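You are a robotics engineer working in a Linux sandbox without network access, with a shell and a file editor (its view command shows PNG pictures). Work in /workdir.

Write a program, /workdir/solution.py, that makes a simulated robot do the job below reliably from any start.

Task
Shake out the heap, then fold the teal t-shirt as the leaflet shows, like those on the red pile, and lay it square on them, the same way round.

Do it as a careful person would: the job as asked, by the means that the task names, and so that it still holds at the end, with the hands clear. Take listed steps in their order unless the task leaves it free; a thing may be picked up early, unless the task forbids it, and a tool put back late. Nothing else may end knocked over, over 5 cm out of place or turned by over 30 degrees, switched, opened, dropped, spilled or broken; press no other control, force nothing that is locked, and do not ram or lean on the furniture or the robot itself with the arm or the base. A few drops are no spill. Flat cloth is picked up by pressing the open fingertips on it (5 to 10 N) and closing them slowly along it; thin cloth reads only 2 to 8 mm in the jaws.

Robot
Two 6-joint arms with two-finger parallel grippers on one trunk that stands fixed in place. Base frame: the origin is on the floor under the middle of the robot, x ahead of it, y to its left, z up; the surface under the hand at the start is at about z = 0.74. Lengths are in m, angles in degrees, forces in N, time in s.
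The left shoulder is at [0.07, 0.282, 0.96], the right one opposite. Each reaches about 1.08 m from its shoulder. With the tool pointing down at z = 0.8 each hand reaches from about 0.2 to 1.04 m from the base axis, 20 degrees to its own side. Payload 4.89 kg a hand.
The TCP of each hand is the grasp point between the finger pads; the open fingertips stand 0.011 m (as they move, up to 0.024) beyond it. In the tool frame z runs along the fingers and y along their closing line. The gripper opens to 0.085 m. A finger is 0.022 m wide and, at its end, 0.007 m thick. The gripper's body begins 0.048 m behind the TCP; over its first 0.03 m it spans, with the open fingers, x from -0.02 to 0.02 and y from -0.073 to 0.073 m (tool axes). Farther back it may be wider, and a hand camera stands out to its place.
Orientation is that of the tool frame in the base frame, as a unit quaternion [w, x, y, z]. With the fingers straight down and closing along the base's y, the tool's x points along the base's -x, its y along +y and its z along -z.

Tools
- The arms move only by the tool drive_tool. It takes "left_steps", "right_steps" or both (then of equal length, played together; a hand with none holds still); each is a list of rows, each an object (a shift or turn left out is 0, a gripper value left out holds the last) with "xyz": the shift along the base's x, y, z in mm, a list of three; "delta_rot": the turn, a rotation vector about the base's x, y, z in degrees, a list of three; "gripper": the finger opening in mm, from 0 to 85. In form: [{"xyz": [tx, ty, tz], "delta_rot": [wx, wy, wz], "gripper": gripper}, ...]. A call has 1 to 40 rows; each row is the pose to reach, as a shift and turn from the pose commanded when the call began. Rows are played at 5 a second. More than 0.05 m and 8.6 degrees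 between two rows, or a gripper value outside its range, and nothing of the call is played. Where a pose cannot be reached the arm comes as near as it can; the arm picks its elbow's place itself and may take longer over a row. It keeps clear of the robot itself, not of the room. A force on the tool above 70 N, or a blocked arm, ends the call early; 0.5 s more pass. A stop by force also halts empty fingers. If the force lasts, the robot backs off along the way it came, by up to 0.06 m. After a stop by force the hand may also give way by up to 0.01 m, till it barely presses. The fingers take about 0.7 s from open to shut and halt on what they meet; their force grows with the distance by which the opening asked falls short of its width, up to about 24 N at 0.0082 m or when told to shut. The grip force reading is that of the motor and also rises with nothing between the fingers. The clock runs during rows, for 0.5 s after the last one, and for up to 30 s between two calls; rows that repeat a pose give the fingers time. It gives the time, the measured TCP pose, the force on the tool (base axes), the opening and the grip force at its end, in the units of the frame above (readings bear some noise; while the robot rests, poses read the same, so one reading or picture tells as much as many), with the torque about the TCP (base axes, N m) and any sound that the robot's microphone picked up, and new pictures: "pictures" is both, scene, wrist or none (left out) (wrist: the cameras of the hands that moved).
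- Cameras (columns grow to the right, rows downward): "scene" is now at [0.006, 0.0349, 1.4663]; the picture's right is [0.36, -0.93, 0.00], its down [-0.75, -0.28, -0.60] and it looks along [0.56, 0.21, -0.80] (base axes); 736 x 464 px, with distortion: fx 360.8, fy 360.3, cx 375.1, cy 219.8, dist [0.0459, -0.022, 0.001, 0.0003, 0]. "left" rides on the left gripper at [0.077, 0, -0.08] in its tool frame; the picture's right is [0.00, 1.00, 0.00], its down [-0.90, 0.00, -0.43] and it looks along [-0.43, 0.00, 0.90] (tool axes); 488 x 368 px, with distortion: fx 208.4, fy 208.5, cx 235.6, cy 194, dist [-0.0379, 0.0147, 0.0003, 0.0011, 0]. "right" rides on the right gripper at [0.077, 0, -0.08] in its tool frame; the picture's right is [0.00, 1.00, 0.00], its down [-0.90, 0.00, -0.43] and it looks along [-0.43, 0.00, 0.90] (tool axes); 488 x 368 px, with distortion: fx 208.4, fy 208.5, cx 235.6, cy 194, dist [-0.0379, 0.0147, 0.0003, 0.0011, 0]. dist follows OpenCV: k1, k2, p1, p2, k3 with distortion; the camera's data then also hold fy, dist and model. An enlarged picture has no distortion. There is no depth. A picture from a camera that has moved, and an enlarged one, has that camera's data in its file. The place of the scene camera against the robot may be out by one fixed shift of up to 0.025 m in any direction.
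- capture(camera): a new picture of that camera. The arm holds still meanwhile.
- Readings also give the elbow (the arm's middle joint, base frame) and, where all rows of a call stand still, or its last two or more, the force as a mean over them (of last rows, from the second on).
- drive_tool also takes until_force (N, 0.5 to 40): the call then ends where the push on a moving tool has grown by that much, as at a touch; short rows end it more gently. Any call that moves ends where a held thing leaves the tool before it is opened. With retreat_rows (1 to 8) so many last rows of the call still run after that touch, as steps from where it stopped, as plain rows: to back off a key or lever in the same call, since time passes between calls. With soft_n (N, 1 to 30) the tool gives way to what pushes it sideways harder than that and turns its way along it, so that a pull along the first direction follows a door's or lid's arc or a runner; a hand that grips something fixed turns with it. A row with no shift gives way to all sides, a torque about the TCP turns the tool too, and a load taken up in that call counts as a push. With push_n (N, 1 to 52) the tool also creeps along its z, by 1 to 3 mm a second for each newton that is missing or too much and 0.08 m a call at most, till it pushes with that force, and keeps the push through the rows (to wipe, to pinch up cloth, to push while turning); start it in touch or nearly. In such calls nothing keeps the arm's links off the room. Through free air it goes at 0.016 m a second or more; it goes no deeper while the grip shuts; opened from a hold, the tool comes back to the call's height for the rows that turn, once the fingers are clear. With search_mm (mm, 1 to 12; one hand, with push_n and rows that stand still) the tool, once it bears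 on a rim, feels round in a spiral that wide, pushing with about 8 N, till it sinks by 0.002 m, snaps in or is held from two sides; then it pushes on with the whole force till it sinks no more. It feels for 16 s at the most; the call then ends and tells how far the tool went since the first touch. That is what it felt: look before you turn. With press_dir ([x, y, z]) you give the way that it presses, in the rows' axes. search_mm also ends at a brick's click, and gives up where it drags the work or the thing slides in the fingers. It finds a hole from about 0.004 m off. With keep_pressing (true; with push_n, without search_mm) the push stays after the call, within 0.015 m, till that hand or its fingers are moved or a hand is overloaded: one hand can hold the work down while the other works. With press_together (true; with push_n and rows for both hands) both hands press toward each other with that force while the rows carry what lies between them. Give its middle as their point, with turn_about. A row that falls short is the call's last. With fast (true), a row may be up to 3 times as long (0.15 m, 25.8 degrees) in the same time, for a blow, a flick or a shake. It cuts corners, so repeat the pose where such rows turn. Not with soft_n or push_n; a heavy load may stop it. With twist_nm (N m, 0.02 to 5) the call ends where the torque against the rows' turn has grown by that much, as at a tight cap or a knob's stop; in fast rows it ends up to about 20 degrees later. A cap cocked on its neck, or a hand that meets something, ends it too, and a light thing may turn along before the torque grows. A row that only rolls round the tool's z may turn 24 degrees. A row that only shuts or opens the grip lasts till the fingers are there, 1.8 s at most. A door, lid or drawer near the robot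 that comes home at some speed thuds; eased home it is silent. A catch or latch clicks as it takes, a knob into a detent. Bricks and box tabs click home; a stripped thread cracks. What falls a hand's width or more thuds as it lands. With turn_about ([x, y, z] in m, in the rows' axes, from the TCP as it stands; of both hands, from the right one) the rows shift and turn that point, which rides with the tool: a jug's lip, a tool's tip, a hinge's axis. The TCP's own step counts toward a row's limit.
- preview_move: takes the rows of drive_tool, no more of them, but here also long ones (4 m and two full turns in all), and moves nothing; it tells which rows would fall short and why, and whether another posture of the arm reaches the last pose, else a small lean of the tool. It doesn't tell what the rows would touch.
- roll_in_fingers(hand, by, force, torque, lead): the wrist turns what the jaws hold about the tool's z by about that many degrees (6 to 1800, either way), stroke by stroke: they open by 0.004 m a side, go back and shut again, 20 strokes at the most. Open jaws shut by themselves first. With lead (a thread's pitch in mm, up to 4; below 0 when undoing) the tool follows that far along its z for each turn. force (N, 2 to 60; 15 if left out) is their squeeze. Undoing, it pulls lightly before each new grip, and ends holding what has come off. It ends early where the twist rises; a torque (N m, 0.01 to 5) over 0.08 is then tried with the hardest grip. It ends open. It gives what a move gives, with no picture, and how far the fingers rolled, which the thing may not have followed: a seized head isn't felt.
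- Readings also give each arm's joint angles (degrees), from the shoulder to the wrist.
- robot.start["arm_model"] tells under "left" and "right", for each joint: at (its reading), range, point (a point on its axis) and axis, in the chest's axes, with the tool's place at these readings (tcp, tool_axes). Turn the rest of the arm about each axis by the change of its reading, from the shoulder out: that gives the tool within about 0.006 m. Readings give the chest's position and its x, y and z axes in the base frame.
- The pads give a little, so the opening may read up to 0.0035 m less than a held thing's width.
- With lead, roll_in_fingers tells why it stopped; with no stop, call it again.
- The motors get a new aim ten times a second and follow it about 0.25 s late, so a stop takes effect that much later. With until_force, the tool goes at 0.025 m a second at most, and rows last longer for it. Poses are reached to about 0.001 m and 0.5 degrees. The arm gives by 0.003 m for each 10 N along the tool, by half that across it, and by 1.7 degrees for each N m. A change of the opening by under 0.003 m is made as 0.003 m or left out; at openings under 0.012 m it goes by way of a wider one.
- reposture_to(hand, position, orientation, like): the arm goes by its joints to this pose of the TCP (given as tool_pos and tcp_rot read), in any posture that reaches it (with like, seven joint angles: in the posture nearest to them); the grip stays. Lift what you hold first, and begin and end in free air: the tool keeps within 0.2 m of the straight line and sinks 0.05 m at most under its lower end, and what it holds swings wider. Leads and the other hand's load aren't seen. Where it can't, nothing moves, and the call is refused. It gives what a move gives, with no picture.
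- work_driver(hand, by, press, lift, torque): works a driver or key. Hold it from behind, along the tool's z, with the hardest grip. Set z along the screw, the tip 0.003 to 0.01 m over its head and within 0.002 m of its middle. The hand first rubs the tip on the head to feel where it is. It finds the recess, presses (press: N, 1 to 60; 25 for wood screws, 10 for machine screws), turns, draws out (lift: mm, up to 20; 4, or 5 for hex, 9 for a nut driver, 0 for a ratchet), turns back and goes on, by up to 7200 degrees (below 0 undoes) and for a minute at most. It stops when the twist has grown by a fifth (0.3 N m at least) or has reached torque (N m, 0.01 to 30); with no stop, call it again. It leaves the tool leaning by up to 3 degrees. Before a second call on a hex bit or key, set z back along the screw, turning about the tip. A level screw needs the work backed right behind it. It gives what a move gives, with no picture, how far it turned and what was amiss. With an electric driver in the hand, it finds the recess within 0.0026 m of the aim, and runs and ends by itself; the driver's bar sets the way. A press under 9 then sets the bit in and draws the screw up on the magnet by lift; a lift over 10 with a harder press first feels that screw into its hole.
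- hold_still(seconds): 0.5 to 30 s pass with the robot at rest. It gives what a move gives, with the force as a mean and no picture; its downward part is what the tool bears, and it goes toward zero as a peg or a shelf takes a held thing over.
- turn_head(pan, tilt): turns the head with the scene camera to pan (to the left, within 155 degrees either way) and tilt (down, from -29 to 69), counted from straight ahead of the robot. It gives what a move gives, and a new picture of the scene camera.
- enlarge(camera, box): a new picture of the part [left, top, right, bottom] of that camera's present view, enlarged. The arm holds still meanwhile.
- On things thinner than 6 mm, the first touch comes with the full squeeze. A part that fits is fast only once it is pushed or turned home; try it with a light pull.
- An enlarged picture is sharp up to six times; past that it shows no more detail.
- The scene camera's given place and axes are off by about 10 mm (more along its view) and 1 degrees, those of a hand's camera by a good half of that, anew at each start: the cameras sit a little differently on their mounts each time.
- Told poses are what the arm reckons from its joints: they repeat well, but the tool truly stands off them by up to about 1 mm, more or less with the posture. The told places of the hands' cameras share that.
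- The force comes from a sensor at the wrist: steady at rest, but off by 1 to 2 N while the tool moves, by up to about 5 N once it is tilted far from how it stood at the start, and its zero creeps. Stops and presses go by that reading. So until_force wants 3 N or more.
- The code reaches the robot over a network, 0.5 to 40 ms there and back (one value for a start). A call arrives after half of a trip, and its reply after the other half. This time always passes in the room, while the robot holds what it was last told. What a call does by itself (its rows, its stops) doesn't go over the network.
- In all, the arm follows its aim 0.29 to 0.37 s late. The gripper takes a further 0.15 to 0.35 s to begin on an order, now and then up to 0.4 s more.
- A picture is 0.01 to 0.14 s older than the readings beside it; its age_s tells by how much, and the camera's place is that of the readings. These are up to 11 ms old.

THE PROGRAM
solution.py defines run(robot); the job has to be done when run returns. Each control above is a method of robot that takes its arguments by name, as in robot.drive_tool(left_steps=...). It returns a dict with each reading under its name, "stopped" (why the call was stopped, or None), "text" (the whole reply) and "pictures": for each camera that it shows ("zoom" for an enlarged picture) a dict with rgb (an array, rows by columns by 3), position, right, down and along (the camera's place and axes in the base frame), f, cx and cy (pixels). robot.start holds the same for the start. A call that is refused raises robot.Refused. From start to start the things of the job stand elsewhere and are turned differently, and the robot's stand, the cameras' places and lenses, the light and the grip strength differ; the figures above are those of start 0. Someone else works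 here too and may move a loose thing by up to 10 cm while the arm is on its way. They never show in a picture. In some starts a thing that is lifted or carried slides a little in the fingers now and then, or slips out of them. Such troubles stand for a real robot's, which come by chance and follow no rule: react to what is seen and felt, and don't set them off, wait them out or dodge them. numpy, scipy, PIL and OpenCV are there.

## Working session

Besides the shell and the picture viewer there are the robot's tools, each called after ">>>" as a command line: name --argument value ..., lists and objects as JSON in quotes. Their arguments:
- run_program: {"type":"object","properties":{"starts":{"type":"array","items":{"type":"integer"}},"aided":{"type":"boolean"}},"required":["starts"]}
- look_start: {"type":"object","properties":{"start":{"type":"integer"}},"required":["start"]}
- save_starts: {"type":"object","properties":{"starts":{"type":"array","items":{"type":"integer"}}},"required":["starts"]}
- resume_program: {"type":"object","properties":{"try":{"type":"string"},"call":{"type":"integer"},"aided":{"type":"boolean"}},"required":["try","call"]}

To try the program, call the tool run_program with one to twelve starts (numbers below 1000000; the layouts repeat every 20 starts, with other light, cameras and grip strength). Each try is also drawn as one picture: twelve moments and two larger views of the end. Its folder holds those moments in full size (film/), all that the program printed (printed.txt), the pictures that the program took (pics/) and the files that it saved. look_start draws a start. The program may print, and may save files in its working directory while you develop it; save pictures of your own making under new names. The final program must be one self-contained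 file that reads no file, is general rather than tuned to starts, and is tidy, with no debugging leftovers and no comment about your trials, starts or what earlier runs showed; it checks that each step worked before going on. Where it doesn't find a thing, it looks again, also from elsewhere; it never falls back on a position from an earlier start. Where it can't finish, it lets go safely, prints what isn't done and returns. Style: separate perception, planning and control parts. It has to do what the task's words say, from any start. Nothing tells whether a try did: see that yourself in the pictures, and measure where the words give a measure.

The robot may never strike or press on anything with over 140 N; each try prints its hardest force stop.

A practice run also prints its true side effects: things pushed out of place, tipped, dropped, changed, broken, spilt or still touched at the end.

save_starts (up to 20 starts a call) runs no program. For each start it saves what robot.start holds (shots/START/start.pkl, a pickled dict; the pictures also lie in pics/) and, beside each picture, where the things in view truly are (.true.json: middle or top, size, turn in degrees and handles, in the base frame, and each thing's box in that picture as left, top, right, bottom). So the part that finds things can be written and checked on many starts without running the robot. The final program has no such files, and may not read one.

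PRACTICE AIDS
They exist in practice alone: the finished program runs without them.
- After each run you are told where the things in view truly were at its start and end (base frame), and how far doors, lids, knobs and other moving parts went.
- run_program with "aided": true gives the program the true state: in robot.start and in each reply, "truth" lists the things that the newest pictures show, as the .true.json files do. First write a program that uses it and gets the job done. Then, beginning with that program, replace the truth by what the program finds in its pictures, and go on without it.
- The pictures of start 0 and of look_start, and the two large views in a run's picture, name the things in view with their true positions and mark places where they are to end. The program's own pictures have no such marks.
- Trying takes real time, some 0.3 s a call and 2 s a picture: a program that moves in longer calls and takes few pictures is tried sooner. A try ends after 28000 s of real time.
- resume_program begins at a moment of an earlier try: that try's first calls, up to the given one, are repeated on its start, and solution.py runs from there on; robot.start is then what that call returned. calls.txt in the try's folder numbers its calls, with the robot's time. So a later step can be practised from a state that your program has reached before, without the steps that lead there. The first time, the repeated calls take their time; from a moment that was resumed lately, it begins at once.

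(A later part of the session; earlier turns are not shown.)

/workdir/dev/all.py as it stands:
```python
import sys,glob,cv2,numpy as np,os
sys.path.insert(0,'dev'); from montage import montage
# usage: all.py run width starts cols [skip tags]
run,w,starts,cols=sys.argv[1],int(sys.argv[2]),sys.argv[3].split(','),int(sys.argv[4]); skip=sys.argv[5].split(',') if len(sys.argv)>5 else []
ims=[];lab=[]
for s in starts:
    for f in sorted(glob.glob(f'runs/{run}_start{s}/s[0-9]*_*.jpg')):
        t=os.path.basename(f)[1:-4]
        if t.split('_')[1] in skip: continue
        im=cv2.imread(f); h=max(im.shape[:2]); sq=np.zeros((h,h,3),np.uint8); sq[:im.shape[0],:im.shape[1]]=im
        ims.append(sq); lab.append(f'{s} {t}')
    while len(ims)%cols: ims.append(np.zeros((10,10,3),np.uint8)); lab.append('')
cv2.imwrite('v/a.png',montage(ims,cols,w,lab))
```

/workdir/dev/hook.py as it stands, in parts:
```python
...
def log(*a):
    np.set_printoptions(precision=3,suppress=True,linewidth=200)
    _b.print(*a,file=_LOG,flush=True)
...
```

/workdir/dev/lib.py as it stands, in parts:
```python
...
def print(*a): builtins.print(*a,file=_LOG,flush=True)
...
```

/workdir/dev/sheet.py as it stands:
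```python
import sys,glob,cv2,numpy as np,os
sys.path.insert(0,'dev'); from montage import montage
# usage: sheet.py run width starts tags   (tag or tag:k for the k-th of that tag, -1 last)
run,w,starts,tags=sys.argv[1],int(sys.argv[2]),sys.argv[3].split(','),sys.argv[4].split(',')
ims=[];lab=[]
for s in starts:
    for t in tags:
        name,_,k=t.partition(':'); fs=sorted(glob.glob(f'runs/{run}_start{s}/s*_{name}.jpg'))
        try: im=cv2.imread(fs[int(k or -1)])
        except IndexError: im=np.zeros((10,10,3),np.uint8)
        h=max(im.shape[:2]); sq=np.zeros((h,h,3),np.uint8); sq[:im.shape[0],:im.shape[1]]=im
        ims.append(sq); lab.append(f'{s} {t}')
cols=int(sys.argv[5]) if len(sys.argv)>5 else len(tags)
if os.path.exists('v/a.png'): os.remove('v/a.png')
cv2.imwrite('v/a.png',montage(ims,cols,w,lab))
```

```bash
cd /workdir; python dev/sheet.py 019 300 89,78,62,82,63,70 held:0,laid:0,slipped:0,end:0,end:-1 5; for s in 89 78 62 82 63 70 75 64; do echo "== $s"; grep -A9 '> scoop_up' runs/019_start$s/log.txt | grep drive | sed -n '3,6p' | sed 's/ r=[0-9]*//' | cut -c1-140; grep -E 'LAY|ONPILE|POINTS|Hold\(' runs/019_start$s/log.txt | cut -c1-200; done
```

```text
== 89
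  #117 drive t=190.3 l[0.496, 0.14, 0.776] F[-2.5, 0.2, -2.9] o41.6 g0.1 r[0.519, -0.086, 0.776] F[2.9, -1.1, 2.6] o41.6 g0.1 >> stopped in 
  #118 drive t=195.6 l[0.506, 0.118, 0.788] F[-2.7, 1.2, -3.0] o4.0 g5.5 r[0.524, -0.063, 0.787] F[3.0, -1.4, 1.2] o6.8 g10.3
  #119 drive t=201.2 l[0.506, 0.118, 0.788] F[-2.7, 1.0, -3.0] o4.0 g5.2 r[0.524, -0.063, 0.787] F[3.1, -1.5, 1.0] o6.8 g9.8
  #120 drive t=204.7 l[0.504, 0.135, 0.788] F[-2.0, -1.2, -3.0] o4.0 g5.8 r[0.526, -0.08, 0.786] F[3.2, 0.9, 1.1] o6.8 g10.3 >> stopped in r
   (Frame(origin=array([0.672, 0.044]), angle=np.float64(5.949999999999989)), Hold(half=np.float64(0.08663909008446598), depth=np.float64(0.15254348676225055)))
  LAY u 0.015 toward 75
  ONPILE laid box [[-109.0, -127.0], [69.0, -102.0], [69.0, 95.0], [-136.0, 39.0]] neck [ -32. -119.] hem [[72.0, 62.0], [66.0, -64.0]] top 0.837
  ONPILE slipped box [[-109.0, -127.0], [73.0, -97.0], [76.0, 92.0], [-137.0, 40.0]] neck [ -33. -121.] hem [[74.0, 42.0], [63.0, -59.0]] top 0.834
  POINTS [array([ 0.078, -0.078]), array([ 0.074, -0.078])] EXT [-161.   80. -139.   98.]
  ONPILE endhead box [[-110.0, -126.0], [76.0, -99.0], [76.0, 92.0], [-136.0, 41.0]] neck [ -34. -123.] hem [[75.0, 45.0], [61.0, -61.0]] top 0.831
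== 78
  #124 drive t=194.5 l[0.498, 0.132, 0.776] F[0.4, -1.3, 3.9] o42.2 g0.1 r[0.507, -0.076, 0.775] F[-0.3, 2.1, -0.9] o42.5 g0.1 >> stopped in
  #125 drive t=200.6 l[0.505, 0.114, 0.794] F[0.2, -0.8, 2.5] o4.4 g7.9 r[0.512, -0.057, 0.794] F[-0.6, 2.0, -1.7] o4.4 g19.6
  #126 drive t=206.3 l[0.505, 0.114, 0.794] F[0.0, -0.8, 2.5] o4.4 g7.4 r[0.512, -0.057, 0.794] F[-0.8, 2.1, -1.8] o4.1 g45.5
  #127 drive t=209.2 l[0.504, 0.128, 0.793] F[1.0, -3.2, 1.8] o4.4 g8.5 r[0.513, -0.071, 0.793] F[-0.6, 5.0, -1.6] o4.1 g44.6 >> stopped in 
   (Frame(origin=array([0.667, 0.035]), angle=np.float64(2.4499999999999886)), Hold(half=np.float64(0.07807090306290797), depth=np.float64(0.15363549821143305)))
  LAY u 0.015 toward 45
  ONPILE laid box [[-74.0, -117.0], [56.0, -94.0], [66.0, 97.0], [-133.0, 65.0]] neck [-23. -98.] hem [[79.0, 29.0], [60.0, -48.0]] top 0.838
  ONPILE slipped box [[-75.0, -117.0], [61.0, -97.0], [79.0, 80.0], [-132.0, 66.0]] neck [-25. -99.] hem [[73.0, 8.0], [61.0, -45.0]] top 0.837
  POINTS [array([ 0.054, -0.076]), array([ 0.076, -0.06 ])] EXT [-134.   77. -118.   87.]
  ONPILE endhead box [[-73.0, -117.0], [62.0, -99.0], [79.0, 80.0], [-132.0, 66.0]] neck [-24. -99.] hem [[73.0, 8.0], [61.0, -46.0]] top 0.836
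== 62
  #143 drive t=226.4 l[0.492, 0.131, 0.776] F[2.6, -4.2, 1.2] o42.3 g0.1 r[0.508, -0.087, 0.776] F[-0.5, -0.7, 2.1] o41.6 g0.0 >> stopped in
  #144 drive t=232.7 l[0.498, 0.113, 0.794] F[2.6, -3.2, 0.5] o6.4 g0.4 r[0.513, -0.069, 0.793] F[-1.3, -0.6, 0.6] o5.6 g0.1
  #145 drive t=234.0 l[0.498, 0.113, 0.794] F[2.5, -3.4, 0.2] o3.6 g38.3 r[0.513, -0.069, 0.793] F[-1.0, -0.3, 1.0] o2.0 g38.5
  #146 drive t=236.5 l[0.497, 0.126, 0.793] F[2.3, -4.5, 0.1] o3.6 g39.0 r[0.514, -0.082, 0.793] F[-1.4, 0.1, 1.3] o2.0 g39.2
   (Frame(origin=array([0.664, 0.035]), angle=np.float64(4.449999999999989)), Hold(half=np.float64(0.08270300908676943), depth=np.float64(0.15390578191161747)))
  LAY u 0.015 toward 75
  ONPILE laid box [[-86.0, 189.0], [-57.0, -58.0], [78.0, -83.0], [87.0, 197.0]] neck [  8. 200.] hem [[71.0, 36.0], [36.0, -47.0]] top 0.838
  ONPILE slipped box [[-86.0, 189.0], [-60.0, -58.0], [78.0, -70.0], [87.0, 197.0]] neck [  8. 200.] hem [[65.0, 36.0], [32.0, -40.0]] top 0.833
  POINTS [array([ 0.078, -0.06 ]), array([ 0.078, -0.068])] EXT [-86.  71. -73. 175.]
  ONPILE endhead box [[-86.0, 189.0], [-61.0, -57.0], [77.0, -69.0], [87.0, 197.0]] neck [  8. 200.] hem [[63.0, 38.0], [33.0, -37.0]] top 0.827
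== 82
  #183 drive t=284.1 l[0.492, 0.133, 0.776] F[-0.7, -0.3, 1.0] o42.2 g0.0 r[0.506, -0.086, 0.776] F[0.8, 0.4, 3.0] o41.9 g0.1 >> stopped in 
  #184 drive t=290.3 l[0.499, 0.114, 0.794] F[-1.0, 0.6, 0.2] o6.3 g0.3 r[0.509, -0.067, 0.793] F[0.9, -0.1, 2.4] o5.9 g5.1
  #185 drive t=296.0 l[0.499, 0.114, 0.794] F[-0.9, 0.7, -0.2] o2.6 g34.6 r[0.509, -0.067, 0.793] F[1.3, -0.2, 2.7] o5.9 g5.4
  #186 drive t=298.7 l[0.498, 0.129, 0.793] F[0.2, 0.3, -0.6] o2.6 g34.8 r[0.51, -0.082, 0.793] F[0.7, 0.8, 2.9] o6.3 g5.4
   (Frame(origin=array([0.663, 0.033]), angle=np.float64(3.4499999999999886)), Hold(half=np.float64(0.08374276227535524), depth=np.float64(0.1542579319701619)))
  LAY u 0.015 toward 75
  ONPILE laid box [[-120.0, 76.0], [-87.0, -123.0], [64.0, -88.0], [68.0, 92.0]] neck [ -21. -111.] hem [[65.0, 36.0], [60.0, -53.0]] top 0.835
  ONPILE slipped box [[-120.0, 76.0], [-87.0, -124.0], [60.0, -92.0], [74.0, 89.0]] neck [ -24. -112.] hem [[65.0, 36.0], [58.0, -52.0]] top 0.834
  POINTS [array([ 0.076, -0.078]), array([ 0.078, -0.078])] EXT [-141.   73. -120.   94.]
  ONPILE endhead box [[-120.0, 76.0], [-87.0, -124.0], [77.0, -84.0], [74.0, 90.0]] neck [ -24. -112.] hem [[64.0, 38.0], [58.0, -54.0]] top 0.832
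== 63
  #76 drive t=107.7 l[0.499, 0.145, 0.776] F[2.0, 1.6, 2.6] o41.6 g0.1 r[0.495, -0.065, 0.776] F[2.1, -0.3, -0.1] o42.0 g0.1 >> stopped in r
  #77 drive t=113.6 l[0.505, 0.129, 0.788] F[1.7, 1.0, 2.2] o5.9 g5.5 r[0.498, -0.049, 0.788] F[1.4, 0.6, -0.4] o4.4 g9.8
  #78 drive t=119.3 l[0.505, 0.129, 0.788] F[1.5, 1.0, 2.2] o5.9 g5.7 r[0.498, -0.049, 0.788] F[1.4, 0.7, -0.3] o4.4 g10.1
  #79 drive t=121.6 l[0.505, 0.141, 0.788] F[1.2, 0.9, 2.4] o5.9 g6.0 r[0.497, -0.061, 0.787] F[1.4, 1.1, -0.6] o4.4 g10.2
   (Frame(origin=array([0.661, 0.034]), angle=np.float64(-2.0500000000000114)), Hold(half=np.float64(0.0794308952683458), depth=np.float64(0.15483457180377552)))
  LAY u 0.015 toward 65
  ONPILE laid box [[-107.0, -84.0], [73.0, -92.0], [77.0, 92.0], [-101.0, 102.0]] neck [93. -7.] hem [[84.0, 47.0], [87.0, -43.0]] top 0.823
  ONPILE slipped box [[-107.0, -84.0], [73.0, -97.0], [80.0, 94.0], [-102.0, 101.0]] neck [92. -6.] hem [[82.0, 47.0], [87.0, -45.0]] top 0.819
  POINTS [array([ 0.058, -0.046]), array([ 0.052, -0.056])] EXT [-111.  104.  -96.  102.]
  ONPILE endhead box [[-107.0, -84.0], [102.0, -73.0], [81.0, 93.0], [-102.0, 101.0]] neck [98. -5.] hem [[82.0, 48.0], [87.0, -46.0]] top 0.817
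== 70
  #65 drive t=97.5 l[0.485, 0.132, 0.776] F[1.0, 1.1, 1.0] o41.5 g0.0 r[0.495, -0.083, 0.776] F[4.6, 1.6, 0.7] o42.5 g0.0 >> stopped in row 
  #66 drive t=103.5 l[0.494, 0.11, 0.787] F[0.6, 0.9, 1.5] o6.0 g7.3 r[0.5, -0.059, 0.788] F[4.0, 2.5, 1.1] o7.5 g6.5
  #67 drive t=109.2 l[0.494, 0.11, 0.787] F[0.3, 0.4, 1.4] o6.0 g6.8 r[0.5, -0.059, 0.788] F[4.0, 2.1, 1.0] o7.5 g6.6
  #68 drive t=112.3 l[0.493, 0.124, 0.787] F[1.1, -1.1, 1.2] o6.5 g7.1 r[0.501, -0.074, 0.787] F[4.2, 4.3, 0.4] o7.5 g6.3 >> stopped in row 
   (Frame(origin=array([0.654, 0.032]), angle=np.float64(2.4499999999999886)), Hold(half=np.float64(0.07787670311175815), depth=np.float64(0.1525793235906246)))
  LAY u 0.015 toward 55
  ONPILE laid box [[-105.0, -87.0], [87.0, -84.0], [69.0, 101.0], [-111.0, 102.0]] neck [ 85. -14.] hem [[69.0, 36.0], [81.0, -48.0]] top 0.822
  ONPILE slipped box [[-105.0, -87.0], [74.0, -99.0], [74.0, 94.0], [-111.0, 102.0]] neck [ 81. -15.] hem [[70.0, 31.0], [80.0, -45.0]] top 0.818
  POINTS [array([ 0.05 , -0.028]), array([ 0.042, -0.034])] EXT [-110.  108.  -99.  104.]
  POINTS [array([ 0.05 , -0.032]), array([ 0.044, -0.036])] EXT [-110.  107.  -99.  105.]
  POINTS [array([ 0.05 , -0.032]), array([ 0.042, -0.036])] EXT [-110.  108.  -98.  105.]
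  POINTS [array([ 0.05 , -0.032]), array([ 0.044, -0.036])] EXT [-109.  107.  -99.  105.]
  ONPILE endhead box [[-105.0, -87.0], [76.0, -101.0], [92.0, 85.0], [-111.0, 102.0]] neck [90. -5.] hem [[73.0, 32.0], [82.0, -47.0]] top 0.816
== 75
  #129 drive t=197.5 l[0.484, 0.195, 0.776] F[-0.4, -2.5, 1.5] o42.0 g0.1 r[0.529, -0.018, 0.776] F[0.5, 0.3, 0.4] o42.0 g0.0 >> stopped in 
  #130 drive t=203.5 l[0.492, 0.178, 0.8] F[-0.8, -2.1, 0.1] o5.2 g1.7 r[0.53, 0.0, 0.8] F[0.5, 0.9, 0.0] o5.5 g0.0
  #131 drive t=204.7 l[0.492, 0.178, 0.8] F[-0.7, -2.1, 0.3] o3.5 g19.8 r[0.53, 0.0, 0.8] F[0.5, 0.6, 0.0] o0.0 g16.1
  #149 drive t=231.4 l[0.485, 0.193, 0.836] F[-0.3, -1.6, 0.0] o42.0 g0.0 r[0.528, -0.02, 0.835] F[0.9, -0.1, 0.3] o42.0 g0.0
== 64
  #167 drive t=283.9 l[0.488, 0.188, 0.776] F[0.3, 1.6, -0.3] o41.5 g0.1 r[0.528, -0.028, 0.776] F[0.0, 1.1, 1.2] o41.8 g0.0 >> stopped in r
  #168 drive t=290.5 l[0.496, 0.17, 0.8] F[0.2, 1.7, -1.1] o4.0 g2.6 r[0.53, -0.009, 0.8] F[-0.3, 0.6, 0.2] o5.3 g0.0
  #169 drive t=296.2 l[0.496, 0.17, 0.8] F[0.1, 1.6, -1.1] o4.0 g3.2 r[0.53, -0.009, 0.8] F[-0.3, 0.8, 0.1] o0.0 g18.2
  #175 drive t=305.4 l[0.489, 0.186, 0.834] F[-0.2, 1.2, -1.3] o41.8 g0.0 r[0.532, -0.027, 0.836] F[0.6, 1.2, -0.1] o41.5 g0.0
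```

View /workdir/v/a.png

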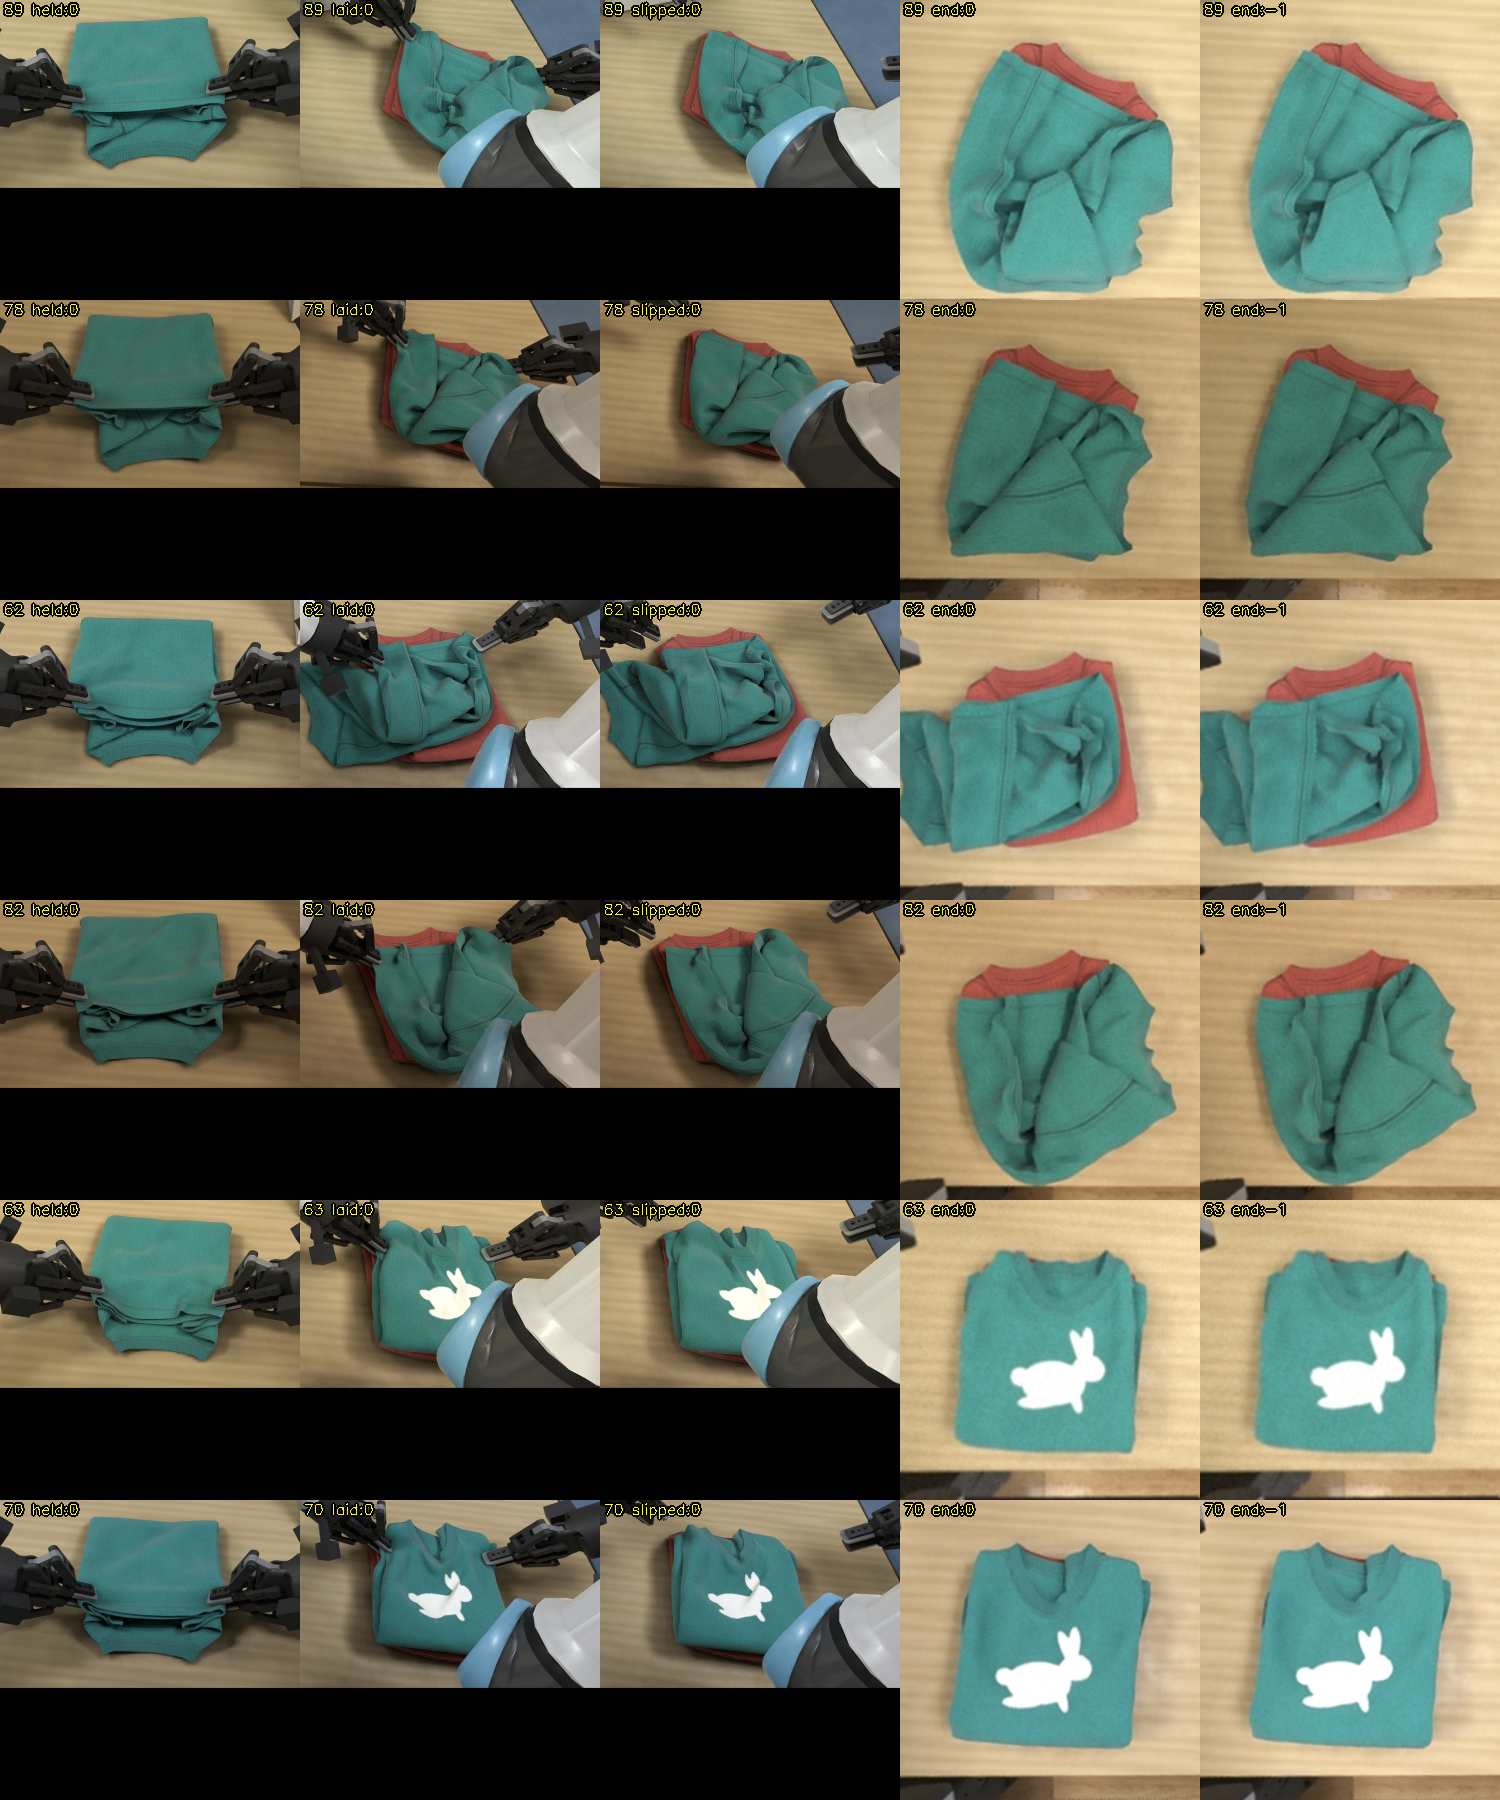

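```bash
cd /workdir; cat > dev/pin.py <<'E'
import sys,re,glob,collections,numpy as np
T=collections.defaultdict(list)
for f in glob.glob(f'runs/{sys.argv[1]}_start*/log.txt'):
    prev=None
    for l in open(f):
        m=re.match(r'  #\d+ drive t=([\d.]+)',l)
        if not m: continue
        H={h:(eval(p),eval(F),float(o)) for h,p,F,o in re.findall(r' ([lr])(\[.*?\]) F(\[.*?\]) o([\d.]+)',l)}; t=float(m[1])
        if prev:
            for h,(p,F,o) in H.items():
                q=prev[1].get(h)
                if q and 28<q[2]<52 and o<18 and q[0][2]<0.782 and np.hypot(p[0]-q[0][0],p[1]-q[0][1])<0.004:
                    T[(round(q[2]/2)*2,round(q[0][2],3),'long' if t-prev[0]>4 else 'short')].append(o)
        prev=(t,H)
G=collections.defaultdict(list)
for (w,z,d),v in T.items(): G[(w,round(round(z/0.0025)*0.0025,4),d)]+=v
for k in sorted(G): v=np.array(G[k]); print(k,len(v),'empty',(v<0.6).sum(),'median %.1f'%np.median(v))
E
python dev/pin.py 019; echo; python dev/pin.py 012; grep -n -A6 'def pinch' src_012/e_control.py src_012/f_job.py | cut -c1-200; grep -n -A12 'def take(' src_012/f_job.py | cut -c1-200; grep -n -B1 -A14 'def scoop_up' src_015/f_job.py | cut -c1-200; grep -n 'SCOOP_' src_015/d_plan.py | head -4
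```

```text
(30, 0.7675, 'long') 3 empty 0 median 4.4
(30, 0.7675, 'short') 2 empty 0 median 3.5
(30, 0.77, 'long') 31 empty 0 median 4.0
(30, 0.77, 'short') 21 empty 0 median 3.5
(30, 0.7725, 'long') 9 empty 0 median 4.0
(30, 0.7725, 'short') 9 empty 0 median 2.9
(30, 0.775, 'long') 13 empty 2 median 2.7
(30, 0.775, 'short') 13 empty 2 median 2.7
(36, 0.7725, 'long') 3 empty 0 median 4.0
(36, 0.7725, 'short') 12 empty 2 median 2.8
(36, 0.775, 'long') 34 empty 1 median 3.8
(36, 0.775, 'short') 58 empty 10 median 2.7
(50, 0.765, 'long') 1 empty 0 median 4.9
(50, 0.765, 'short') 3 empty 2 median 0.0
(50, 0.77, 'long') 2 empty 0 median 5.1
(50, 0.77, 'short') 1 empty 0 median 7.3
(50, 0.7725, 'short') 3 empty 0 median 4.7
(50, 0.78, 'short') 22 empty 15 median 0.0

(30, 0.7675, 'long') 4 empty 0 median 4.2
(30, 0.7675, 'short') 2 empty 0 median 2.9
(30, 0.77, 'long') 31 empty 0 median 4.1
(30, 0.77, 'short') 11 empty 0 median 3.2
(30, 0.7725, 'long') 1 empty 0 median 6.9
(30, 0.7725, 'short') 2 empty 0 median 3.1
(30, 0.775, 'long') 8 empty 0 median 3.2
(30, 0.775, 'short') 1 empty 0 median 4.0
(34, 0.775, 'long') 2 empty 0 median 6.0
(36, 0.7725, 'long') 1 empty 0 median 3.5
(36, 0.7725, 'short') 1 empty 0 median 3.3
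(36, 0.775, 'long') 11 empty 0 median 3.5
(36, 0.775, 'short') 10 empty 2 median 3.2
(42, 0.775, 'short') 6 empty 0 median 5.6
(42, 0.7775, 'short') 4 empty 0 median 5.8
(50, 0.775, 'short') 1 empty 0 median 7.6
(50, 0.7775, 'long') 1 empty 0 median 4.0
(50, 0.78, 'long') 1 empty 0 median 8.4
(50, 0.78, 'short') 2 empty 0 median 10.8
src_012/e_control.py:95:    def pinch(self, widths, force=7.5):
src_012/e_control.py-96-        """Presses the open fingertips on the cloth and shuts them along it."""
src_012/e_control.py-97-        self.play({hand: [replace(self.pose(hand), grip=grip) for grip in (width, width, 0)]
src_012/e_control.py-98-                   for hand, width in widths.items()}, push_n=force, press_dir=[0, 0, -1])
src_012/e_control.py-99-
src_012/e_control.py-100-    def tauten(self, widest, step, slack):
src_012/e_control.py-101-        """Draws the hands apart until the cloth between them pulls, then eases off; gives their distance."""
--
src_012/f_job.py:138:    def pinch(self, grasps, height):
src_012/f_job.py-139-        """Gives the hands whose pinch came up empty."""
src_012/f_job.py-140-        self.arms.move({hand: grasp.pose(HOVER) for hand, grasp in grasps.items()}, 0.5)
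src_012/f_job.py-141-        self.arms.move({hand: grasp.pose(height) for hand, grasp in grasps.items()}, 0.15)
src_012/f_job.py-142-        self.arms.pinch({hand: grasp.width * 1000 for hand, grasp in grasps.items()})
src_012/f_job.py-143-        return [hand for hand in grasps if not self.arms.holds(hand)]
src_012/f_job.py-144-
145:    def take(self, grasps):
146-        """Pinches crumpled cloth; where the fingers come up empty, once more, wider and farther in."""
147-        empty = self.pinch(grasps, 0.01)
148-        if empty:
149-            self.missed += [grasps[hand].spot for hand in empty]
150-            self.arms.rise(empty, HOVER)
151-            self.pinch({hand: replace(grasps[hand], width=0.05, rim=grasps[hand].rim + 0.012) for hand in empty}, 0.015)
152-        self.arms.check_hold(grasps, "after a pinch")
153-
154-    def take_by_top(self, hand, spot):
155-        """Comes down on a heap until it bears, and grips what is under the fingers."""
156-        self.arms.move({hand: Pose(over(spot, 0.16), attitude(), 50)}, 0.5)
157-        self.arms.move({hand: Pose(over(spot, 0.07), attitude(), 50)}, 0.2)
318-
319:    def scoop_up(self, packet):
320-        scoops = {hand: Scoop(packet, hand) for hand in HANDS}
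321-        self.arms.move({hand: scoop.approach() for hand, scoop in scoops.items()}, 0.5)
322-        self.arms.move({hand: scoop.pose(-0.015, 0.006) for hand, scoop in scoops.items()}, 0.15)
323-        self.arms.play({hand: [scoop.pose(-0.015, -0.006)] for hand, scoop in scoops.items()}, until_force=3)
324-        touch = np.mean([self.arms.pose(hand).tip[2] - scoop.pose(0, 0).tip[2] for hand, scoop in scoops.items()])
325-        height = np.clip(touch + 0.0007, -0.001, 0.002)
326-        self.arms.play({hand: [scoop.pose(inside, height) for inside in np.linspace(-0.005, SCOOP_DEPTH, 4)]
327-                        for hand, scoop in scoops.items()})
328-        self.arms.set_grip(HANDS, 0)
329-        self.arms.check_hold(HANDS, "after scooping")
330-        half = self.arms.tauten(packet.width - 0.02, 0.0015, PACKET_SLACK) / 2
331-        frame = scoops["left"].frame
332-        return frame, Hold(half, -np.mean([frame.local(self.arms.pose(hand).tip)[0] for hand in HANDS]))
333-
327:SCOOP_LEAN, SCOOP_SKEW, SCOOP_OPENING, SCOOP_DEPTH = 54.0, 15.0, 0.042, 0.006
328:SCOOP_U = 0.16  # from the packet's folded end
357:                attitude(frame.angle - side * (180 - roll), SCOOP_LEAN, frame.angle + side * toward), 0)
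374:        skew = SCOOP_SKEW + side * wrap(turning_angle(middle.origin[1]) - middle.angle)
```

```bash
cd /workdir; python dev/all.py 019 160 71,82,64,62,78,75 12 pile,held,laid,slipped,end,endhead,twist
```

```text
(no output)
```

View /workdir/v/a.png

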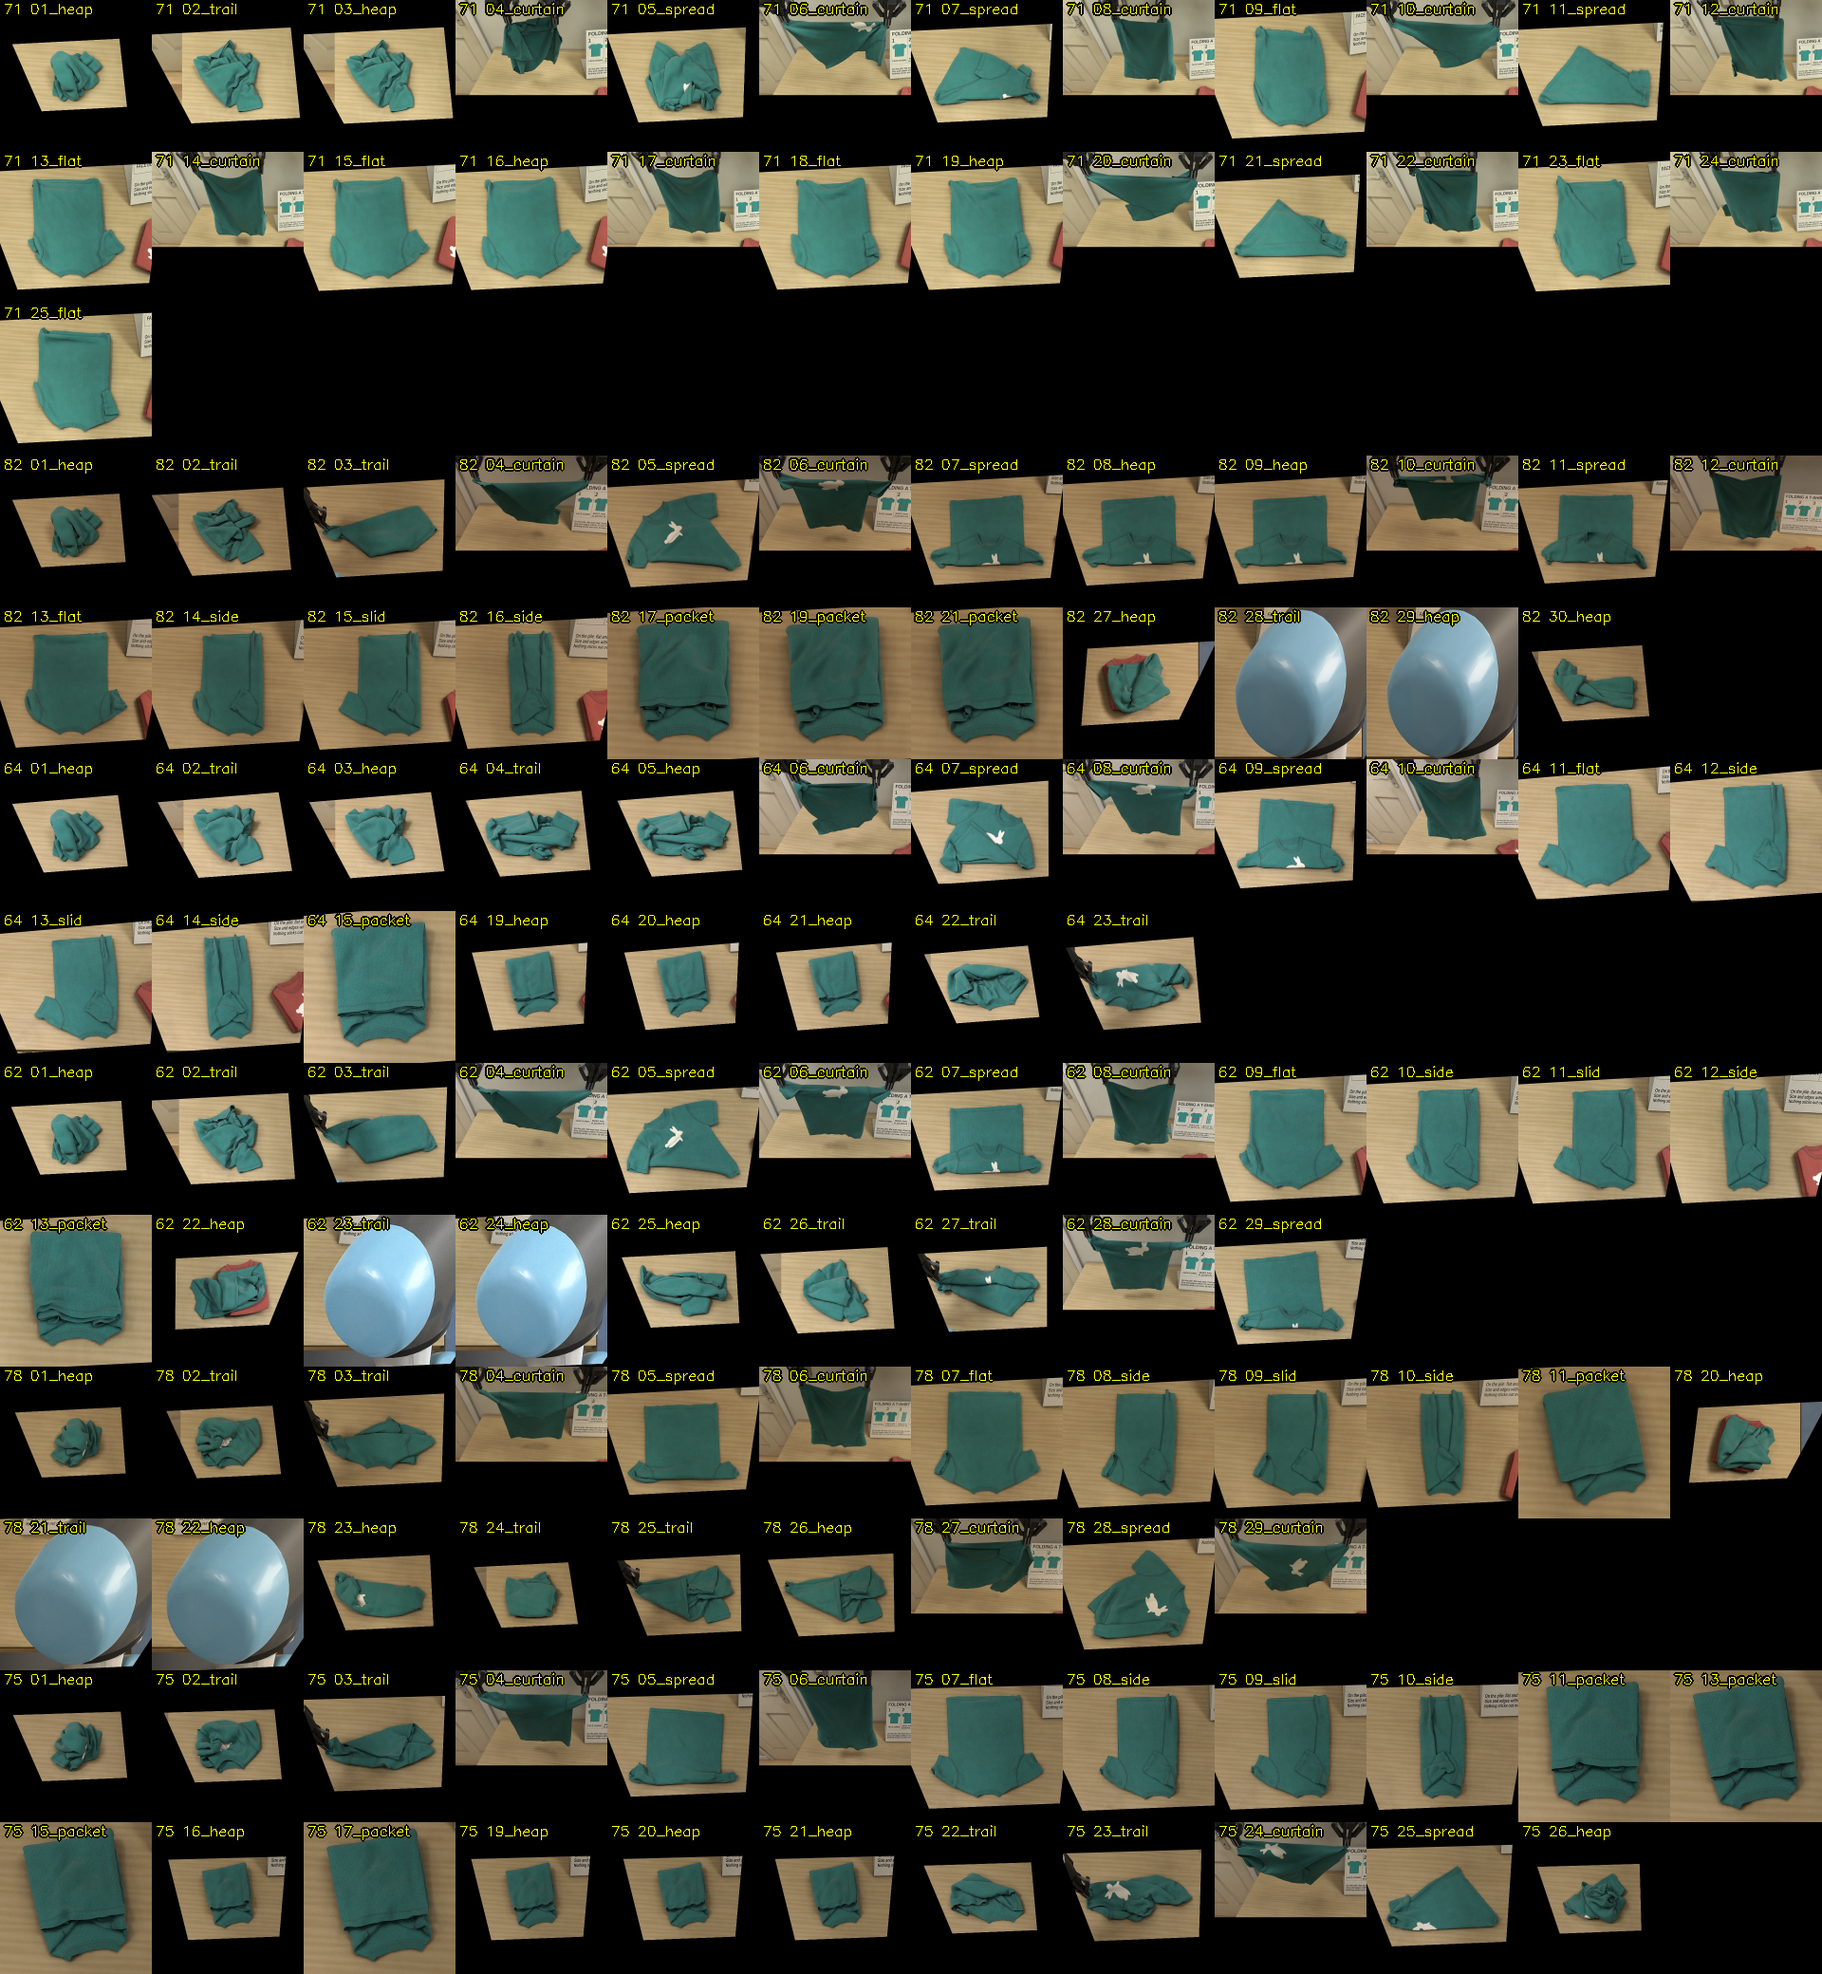

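```bash
cd /workdir; grep -A32 '!! inspect' runs/019_start62/log.txt | sed 's/ r=[0-9]*//; s/TRUE.*//' | cut -c1-250; grep -B8 '!! step a hand did not' runs/019_start75/log.txt | sed 's/ r=[0-9]*//; s/TRUE.*//' | cut -c1-330; grep -B5 '!! step a hand did not' runs/019_start78/log.txt runs/019_start82/log.txt -h | sed 's/ r=[0-9]*//; s/TRUE.*//' | cut -c1-330; ls runs/019_start62/pics | grep -v json | tail -32 | tr '\n' ' '
```

```text
!! inspect the shirt did not lie square on the pile
!! turn the shirt did not lie square on the pile
!! step the shirt did not lie square on the pile
> let_go
  #166 drive t=270.4 l[0.55, 0.29, 1.223] F[0.0, 0.0, -0.7] o44.8 g0.1 r[0.55, -0.29, 1.224] F[0.3, -0.1, 0.5] o45.2 g0.0
> step
> look 0.003
  #167 capture 
  #168 enlarge 
  area 0.052 [ 0.376 -0.28 ] print 0.000
  fit [] misfit 0.1546 tucked [1, -1] [ 0.598 -0.258] -172.8
> find_two_ends
  #169 drive t=272.1 r[0.378, -0.282, 0.925] F[0.0, -0.5, 1.1] o50.4 g0.0
  #170 drive t=273.4 r[0.377, -0.282, 0.833] F[0.0, -0.5, 0.9] o50.4 g0.0
  #171 drive t=275.2 r[0.378, -0.282, 0.812] F[0.5, -0.9, 3.3] o50.4 g0.2 >> stopped in row 1 (right hand): the force on the tool changed by as much as was asked; the commanded pose now lies on the row's line, as far along as the tool got
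  #172 drive t=278.3 r[0.378, -0.282, 0.813] F[1.5, 0.6, 3.7] o4.4 g39.0
  #173 drive t=281.0 r[0.449, -0.089, 1.35] F[0.3, -0.5, -0.7] o4.4 g38.6
  #174 drive t=283.0 r[0.45, -0.089, 1.35] F[0.1, -0.6, 0.0] o4.4 g38.1
  #175 drive t=286.7 r[0.449, 0.418, 0.794] F[-0.2, 0.0, 0.9] o4.4 g38.7
  #176 drive t=288.4 r[0.449, 0.418, 0.794] F[-0.5, -0.3, 0.9] o45.2 g0.0
  #177 drive t=289.5 r[0.449, 0.418, 0.894] F[0.1, 0.3, 0.9] o45.2 g0.1
> look
  #178 drive t=290.7 r[0.47, 0.273, 1.004] F[-0.5, 0.2, 0.7] o45.2 g0.1 >> right hand out of reach, approached as far as the arm can: row 3 (row 3: the arm would meet the other arm; short by 0.085 m and 2.0 degrees)
  #179 drive t=291.6 r[0.47, 0.273, 1.003] F[0.5, -0.1, 0.8] o45.2 g0.2 >> right hand out of reach, approached as far as the arm can: row 1 (row 1: the arm would meet the other arm; short by 0.075 m and 0.0 degrees)
  #180 capture 
  #181 enlarge 
  area 0.210 [ 0.435 -0.362] print 0.017
!! find_two_ends no end of the shirt was in reach
!! step no end of the shirt was in reach
> let_go
  #182 drive t=292.8 l[0.55, 0.29, 1.223] F[0.0, -0.1, -0.5] o44.8 g0.0 r[0.47, 0.273, 1.003] F[0.3, 0.2, 0.7] o45.2 g0.1
  #183 drive t=293.7 r[0.47, 0.273, 1.003] F[0.4, 0.0, 0.7] o45.2 g0.1 >> right hand out of reach, approached as far as the arm can: row 1 (row 1: the arm would meet the other arm; short by 0.089 m and 1.0 degrees)
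  #184 drive t=294.6 r[0.47, 0.273, 1.003] F[0.5, -0.3, 0.7] o45.2 g0.1 >> right hand out of reach, approached as far as the arm can: row 1 (row 1: the arm would meet the other arm; short by 0.076 m and 0.0 degrees)
  #218 drive t=357.9 r[0.368, -0.009, 0.844] F[0.1, 0.1, -0.1] o49.6 g0.0
  #219 drive t=359.1 r[0.369, -0.01, 0.779] F[0.4, -0.3, 0.2] o49.6 g0.0
  #220 drive t=362.2 r[0.368, -0.009, 0.766] F[-0.6, -1.6, 8.5] o0.9 g19.5
> hang 0.51 0.428 0.30000000000000004 90
  #221 drive t=363.2 l[0.565, 0.13, 0.844] F[0.1, -0.1, 0.1] o2.3 g19.9 r[0.368, -0.009, 0.844] F[0.5, 0.3, -0.2] o0.9 g19.2
  #222 drive t=364.9 l[0.529, 0.24, 1.12] F[0.1, -0.2, 0.3] o2.3 g19.9 r[0.462, 0.046, 1.12] F[0.6, 0.6, 0.6] o0.0 g15.9 >> stopped in row 6 (right hand): the held thing left the tool; the commanded pose is now the measured one
!! hang a hand did not get where it had to go
!! lay_by_hem a hand did not get where it had to go
!! step a hand did not get where it had to go
  #171 capture 
  #172 enlarge 
  area 0.240 [ 0.426 -0.407] print 0.032
  fit [] misfit 0.1016 tucked [1, -1] [ 0.202 -0.407] -1.7
  #173 drive t=274.3 l[0.55, 0.289, 1.223] F[0.4, 0.0, 0.1] o36.3 g0.0 r[0.472, 0.263, 1.002] F[0.0, 0.6, 0.0] o36.3 g0.0 >> left hand out of reach, approached as far as the arm can: row 1 (row 1: the arm would meet the other arm; short by 0.06 m and 1.0 degrees) right hand out of reach, approached as far as the arm can: row 1 (
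!! step a hand did not get where it had to go
--
  #220 capture 
  #221 enlarge 
  area 0.228 [ 0.516 -0.336] print 0.057
  #222 drive t=357.2 l[0.55, 0.29, 1.224] F[-0.1, -1.1, 0.1] o35.6 g0.0 >> left hand out of reach, approached as far as the arm can: row 1 (row 1: the arm would meet the other arm; short by 0.096 m and 0.0 degrees)
!! find_two_ends a hand did not get where it had to go
!! step a hand did not get where it had to go
120_zoom.png 131_scene.png 132_zoom.png 148_scene.png 149_zoom.png 155_scene.png 156_zoom.png 158_right.png 160_right.png 162_scene.png 163_zoom.png 172_zoom.png 178_zoom.png 181_zoom.png 187_right.png 189_right.png 191_zoom.png 193_scene.png 194_zoom.png 207_scene.png 208_zoom.png 214_scene.png 215_zoom.png 223_scene.png 224_zoom.png 236_scene.png 237_zoom.png 245_scene.png 246_zoom.png 255_zoom.png 261_scene.png 262_zoom.png 
```

```bash
cd /workdir; ls -d runs/016_* | tr '\n' ' '; python dev/sheet.py 016 240 21,25,26,28,32,33,34,36,37,39 slipped:0,end:0,end:-1 6; for s in 21 25 26 28 32 33 34 36 37 39; do echo $s $(grep -E 'Hold\(' runs/016_start$s/log.txt | sed 's/.*half=np.float64(//' | cut -c1-6) $(grep -c POINTS runs/016_start$s/log.txt) $(grep POINTS runs/016_start$s/log.txt | tail -1 | sed 's/array//g') $(grep 'ONPILE endhead' runs/016_start$s/log.txt | sed 's/.*neck/neck/; s/hem.*top/top/'); done
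```

```text
runs/016_start21 runs/016_start23 runs/016_start25 runs/016_start26 runs/016_start28 runs/016_start30 runs/016_start32 runs/016_start33 runs/016_start34 runs/016_start36 runs/016_start37 runs/016_start39 21 0.0722 1 POINTS [([ 0.042, -0.052]), ([ 0.036, -0.056])] EXT [-114. 107. -103. 99.] neck [97. -8.] top 0.815
25 0.0727 1 POINTS [([ 0.034, -0.06 ]), ([ 0.056, -0.038])] EXT [-106. 107. -90. 91.] neck [105. -2.] top 0.813
26 0.0686 2 POINTS [([ 0.048, -0.046]), ([ 0.046, -0.05 ])] EXT [-100. 102. -98. 91.] neck [94. -1.] top 0.821
28 0.0716 2 POINTS [([ 0.034, -0.024]), ([ 0.028, -0.064])] EXT [-105. 102. -97. 97.] neck [81. -1.] top 0.821
32 0.0713 2 POINTS [([ 0.046, -0.044]), ([ 0.044, -0.046])] EXT [-110. 114. -99. 96.] neck [99. -3.] top 0.819
33 0.0727 2 POINTS [([ 0.052, -0.034]), ([ 0.04, -0.05])] EXT [-112. 105. -100. 99.] neck [92. -3.] top 0.819
34 0.0679 2 POINTS [([ 0.044, -0.04 ]), ([ 0.034, -0.052])] EXT [-110. 111. -90. 99.] neck [ 94. -11.] top 0.82
36 0.0745 2 POINTS [([ 0.036, -0.048]), ([ 0.038, -0.044])] EXT [-114. 101. -99. 94.] neck [91. -3.] top 0.821
37 0.0716 2 POINTS [([ 0.048, -0.028]), ([ 0.036, -0.038])] EXT [-108. 110. -99. 98.] neck [101. 1.] top 0.819
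39 0
```

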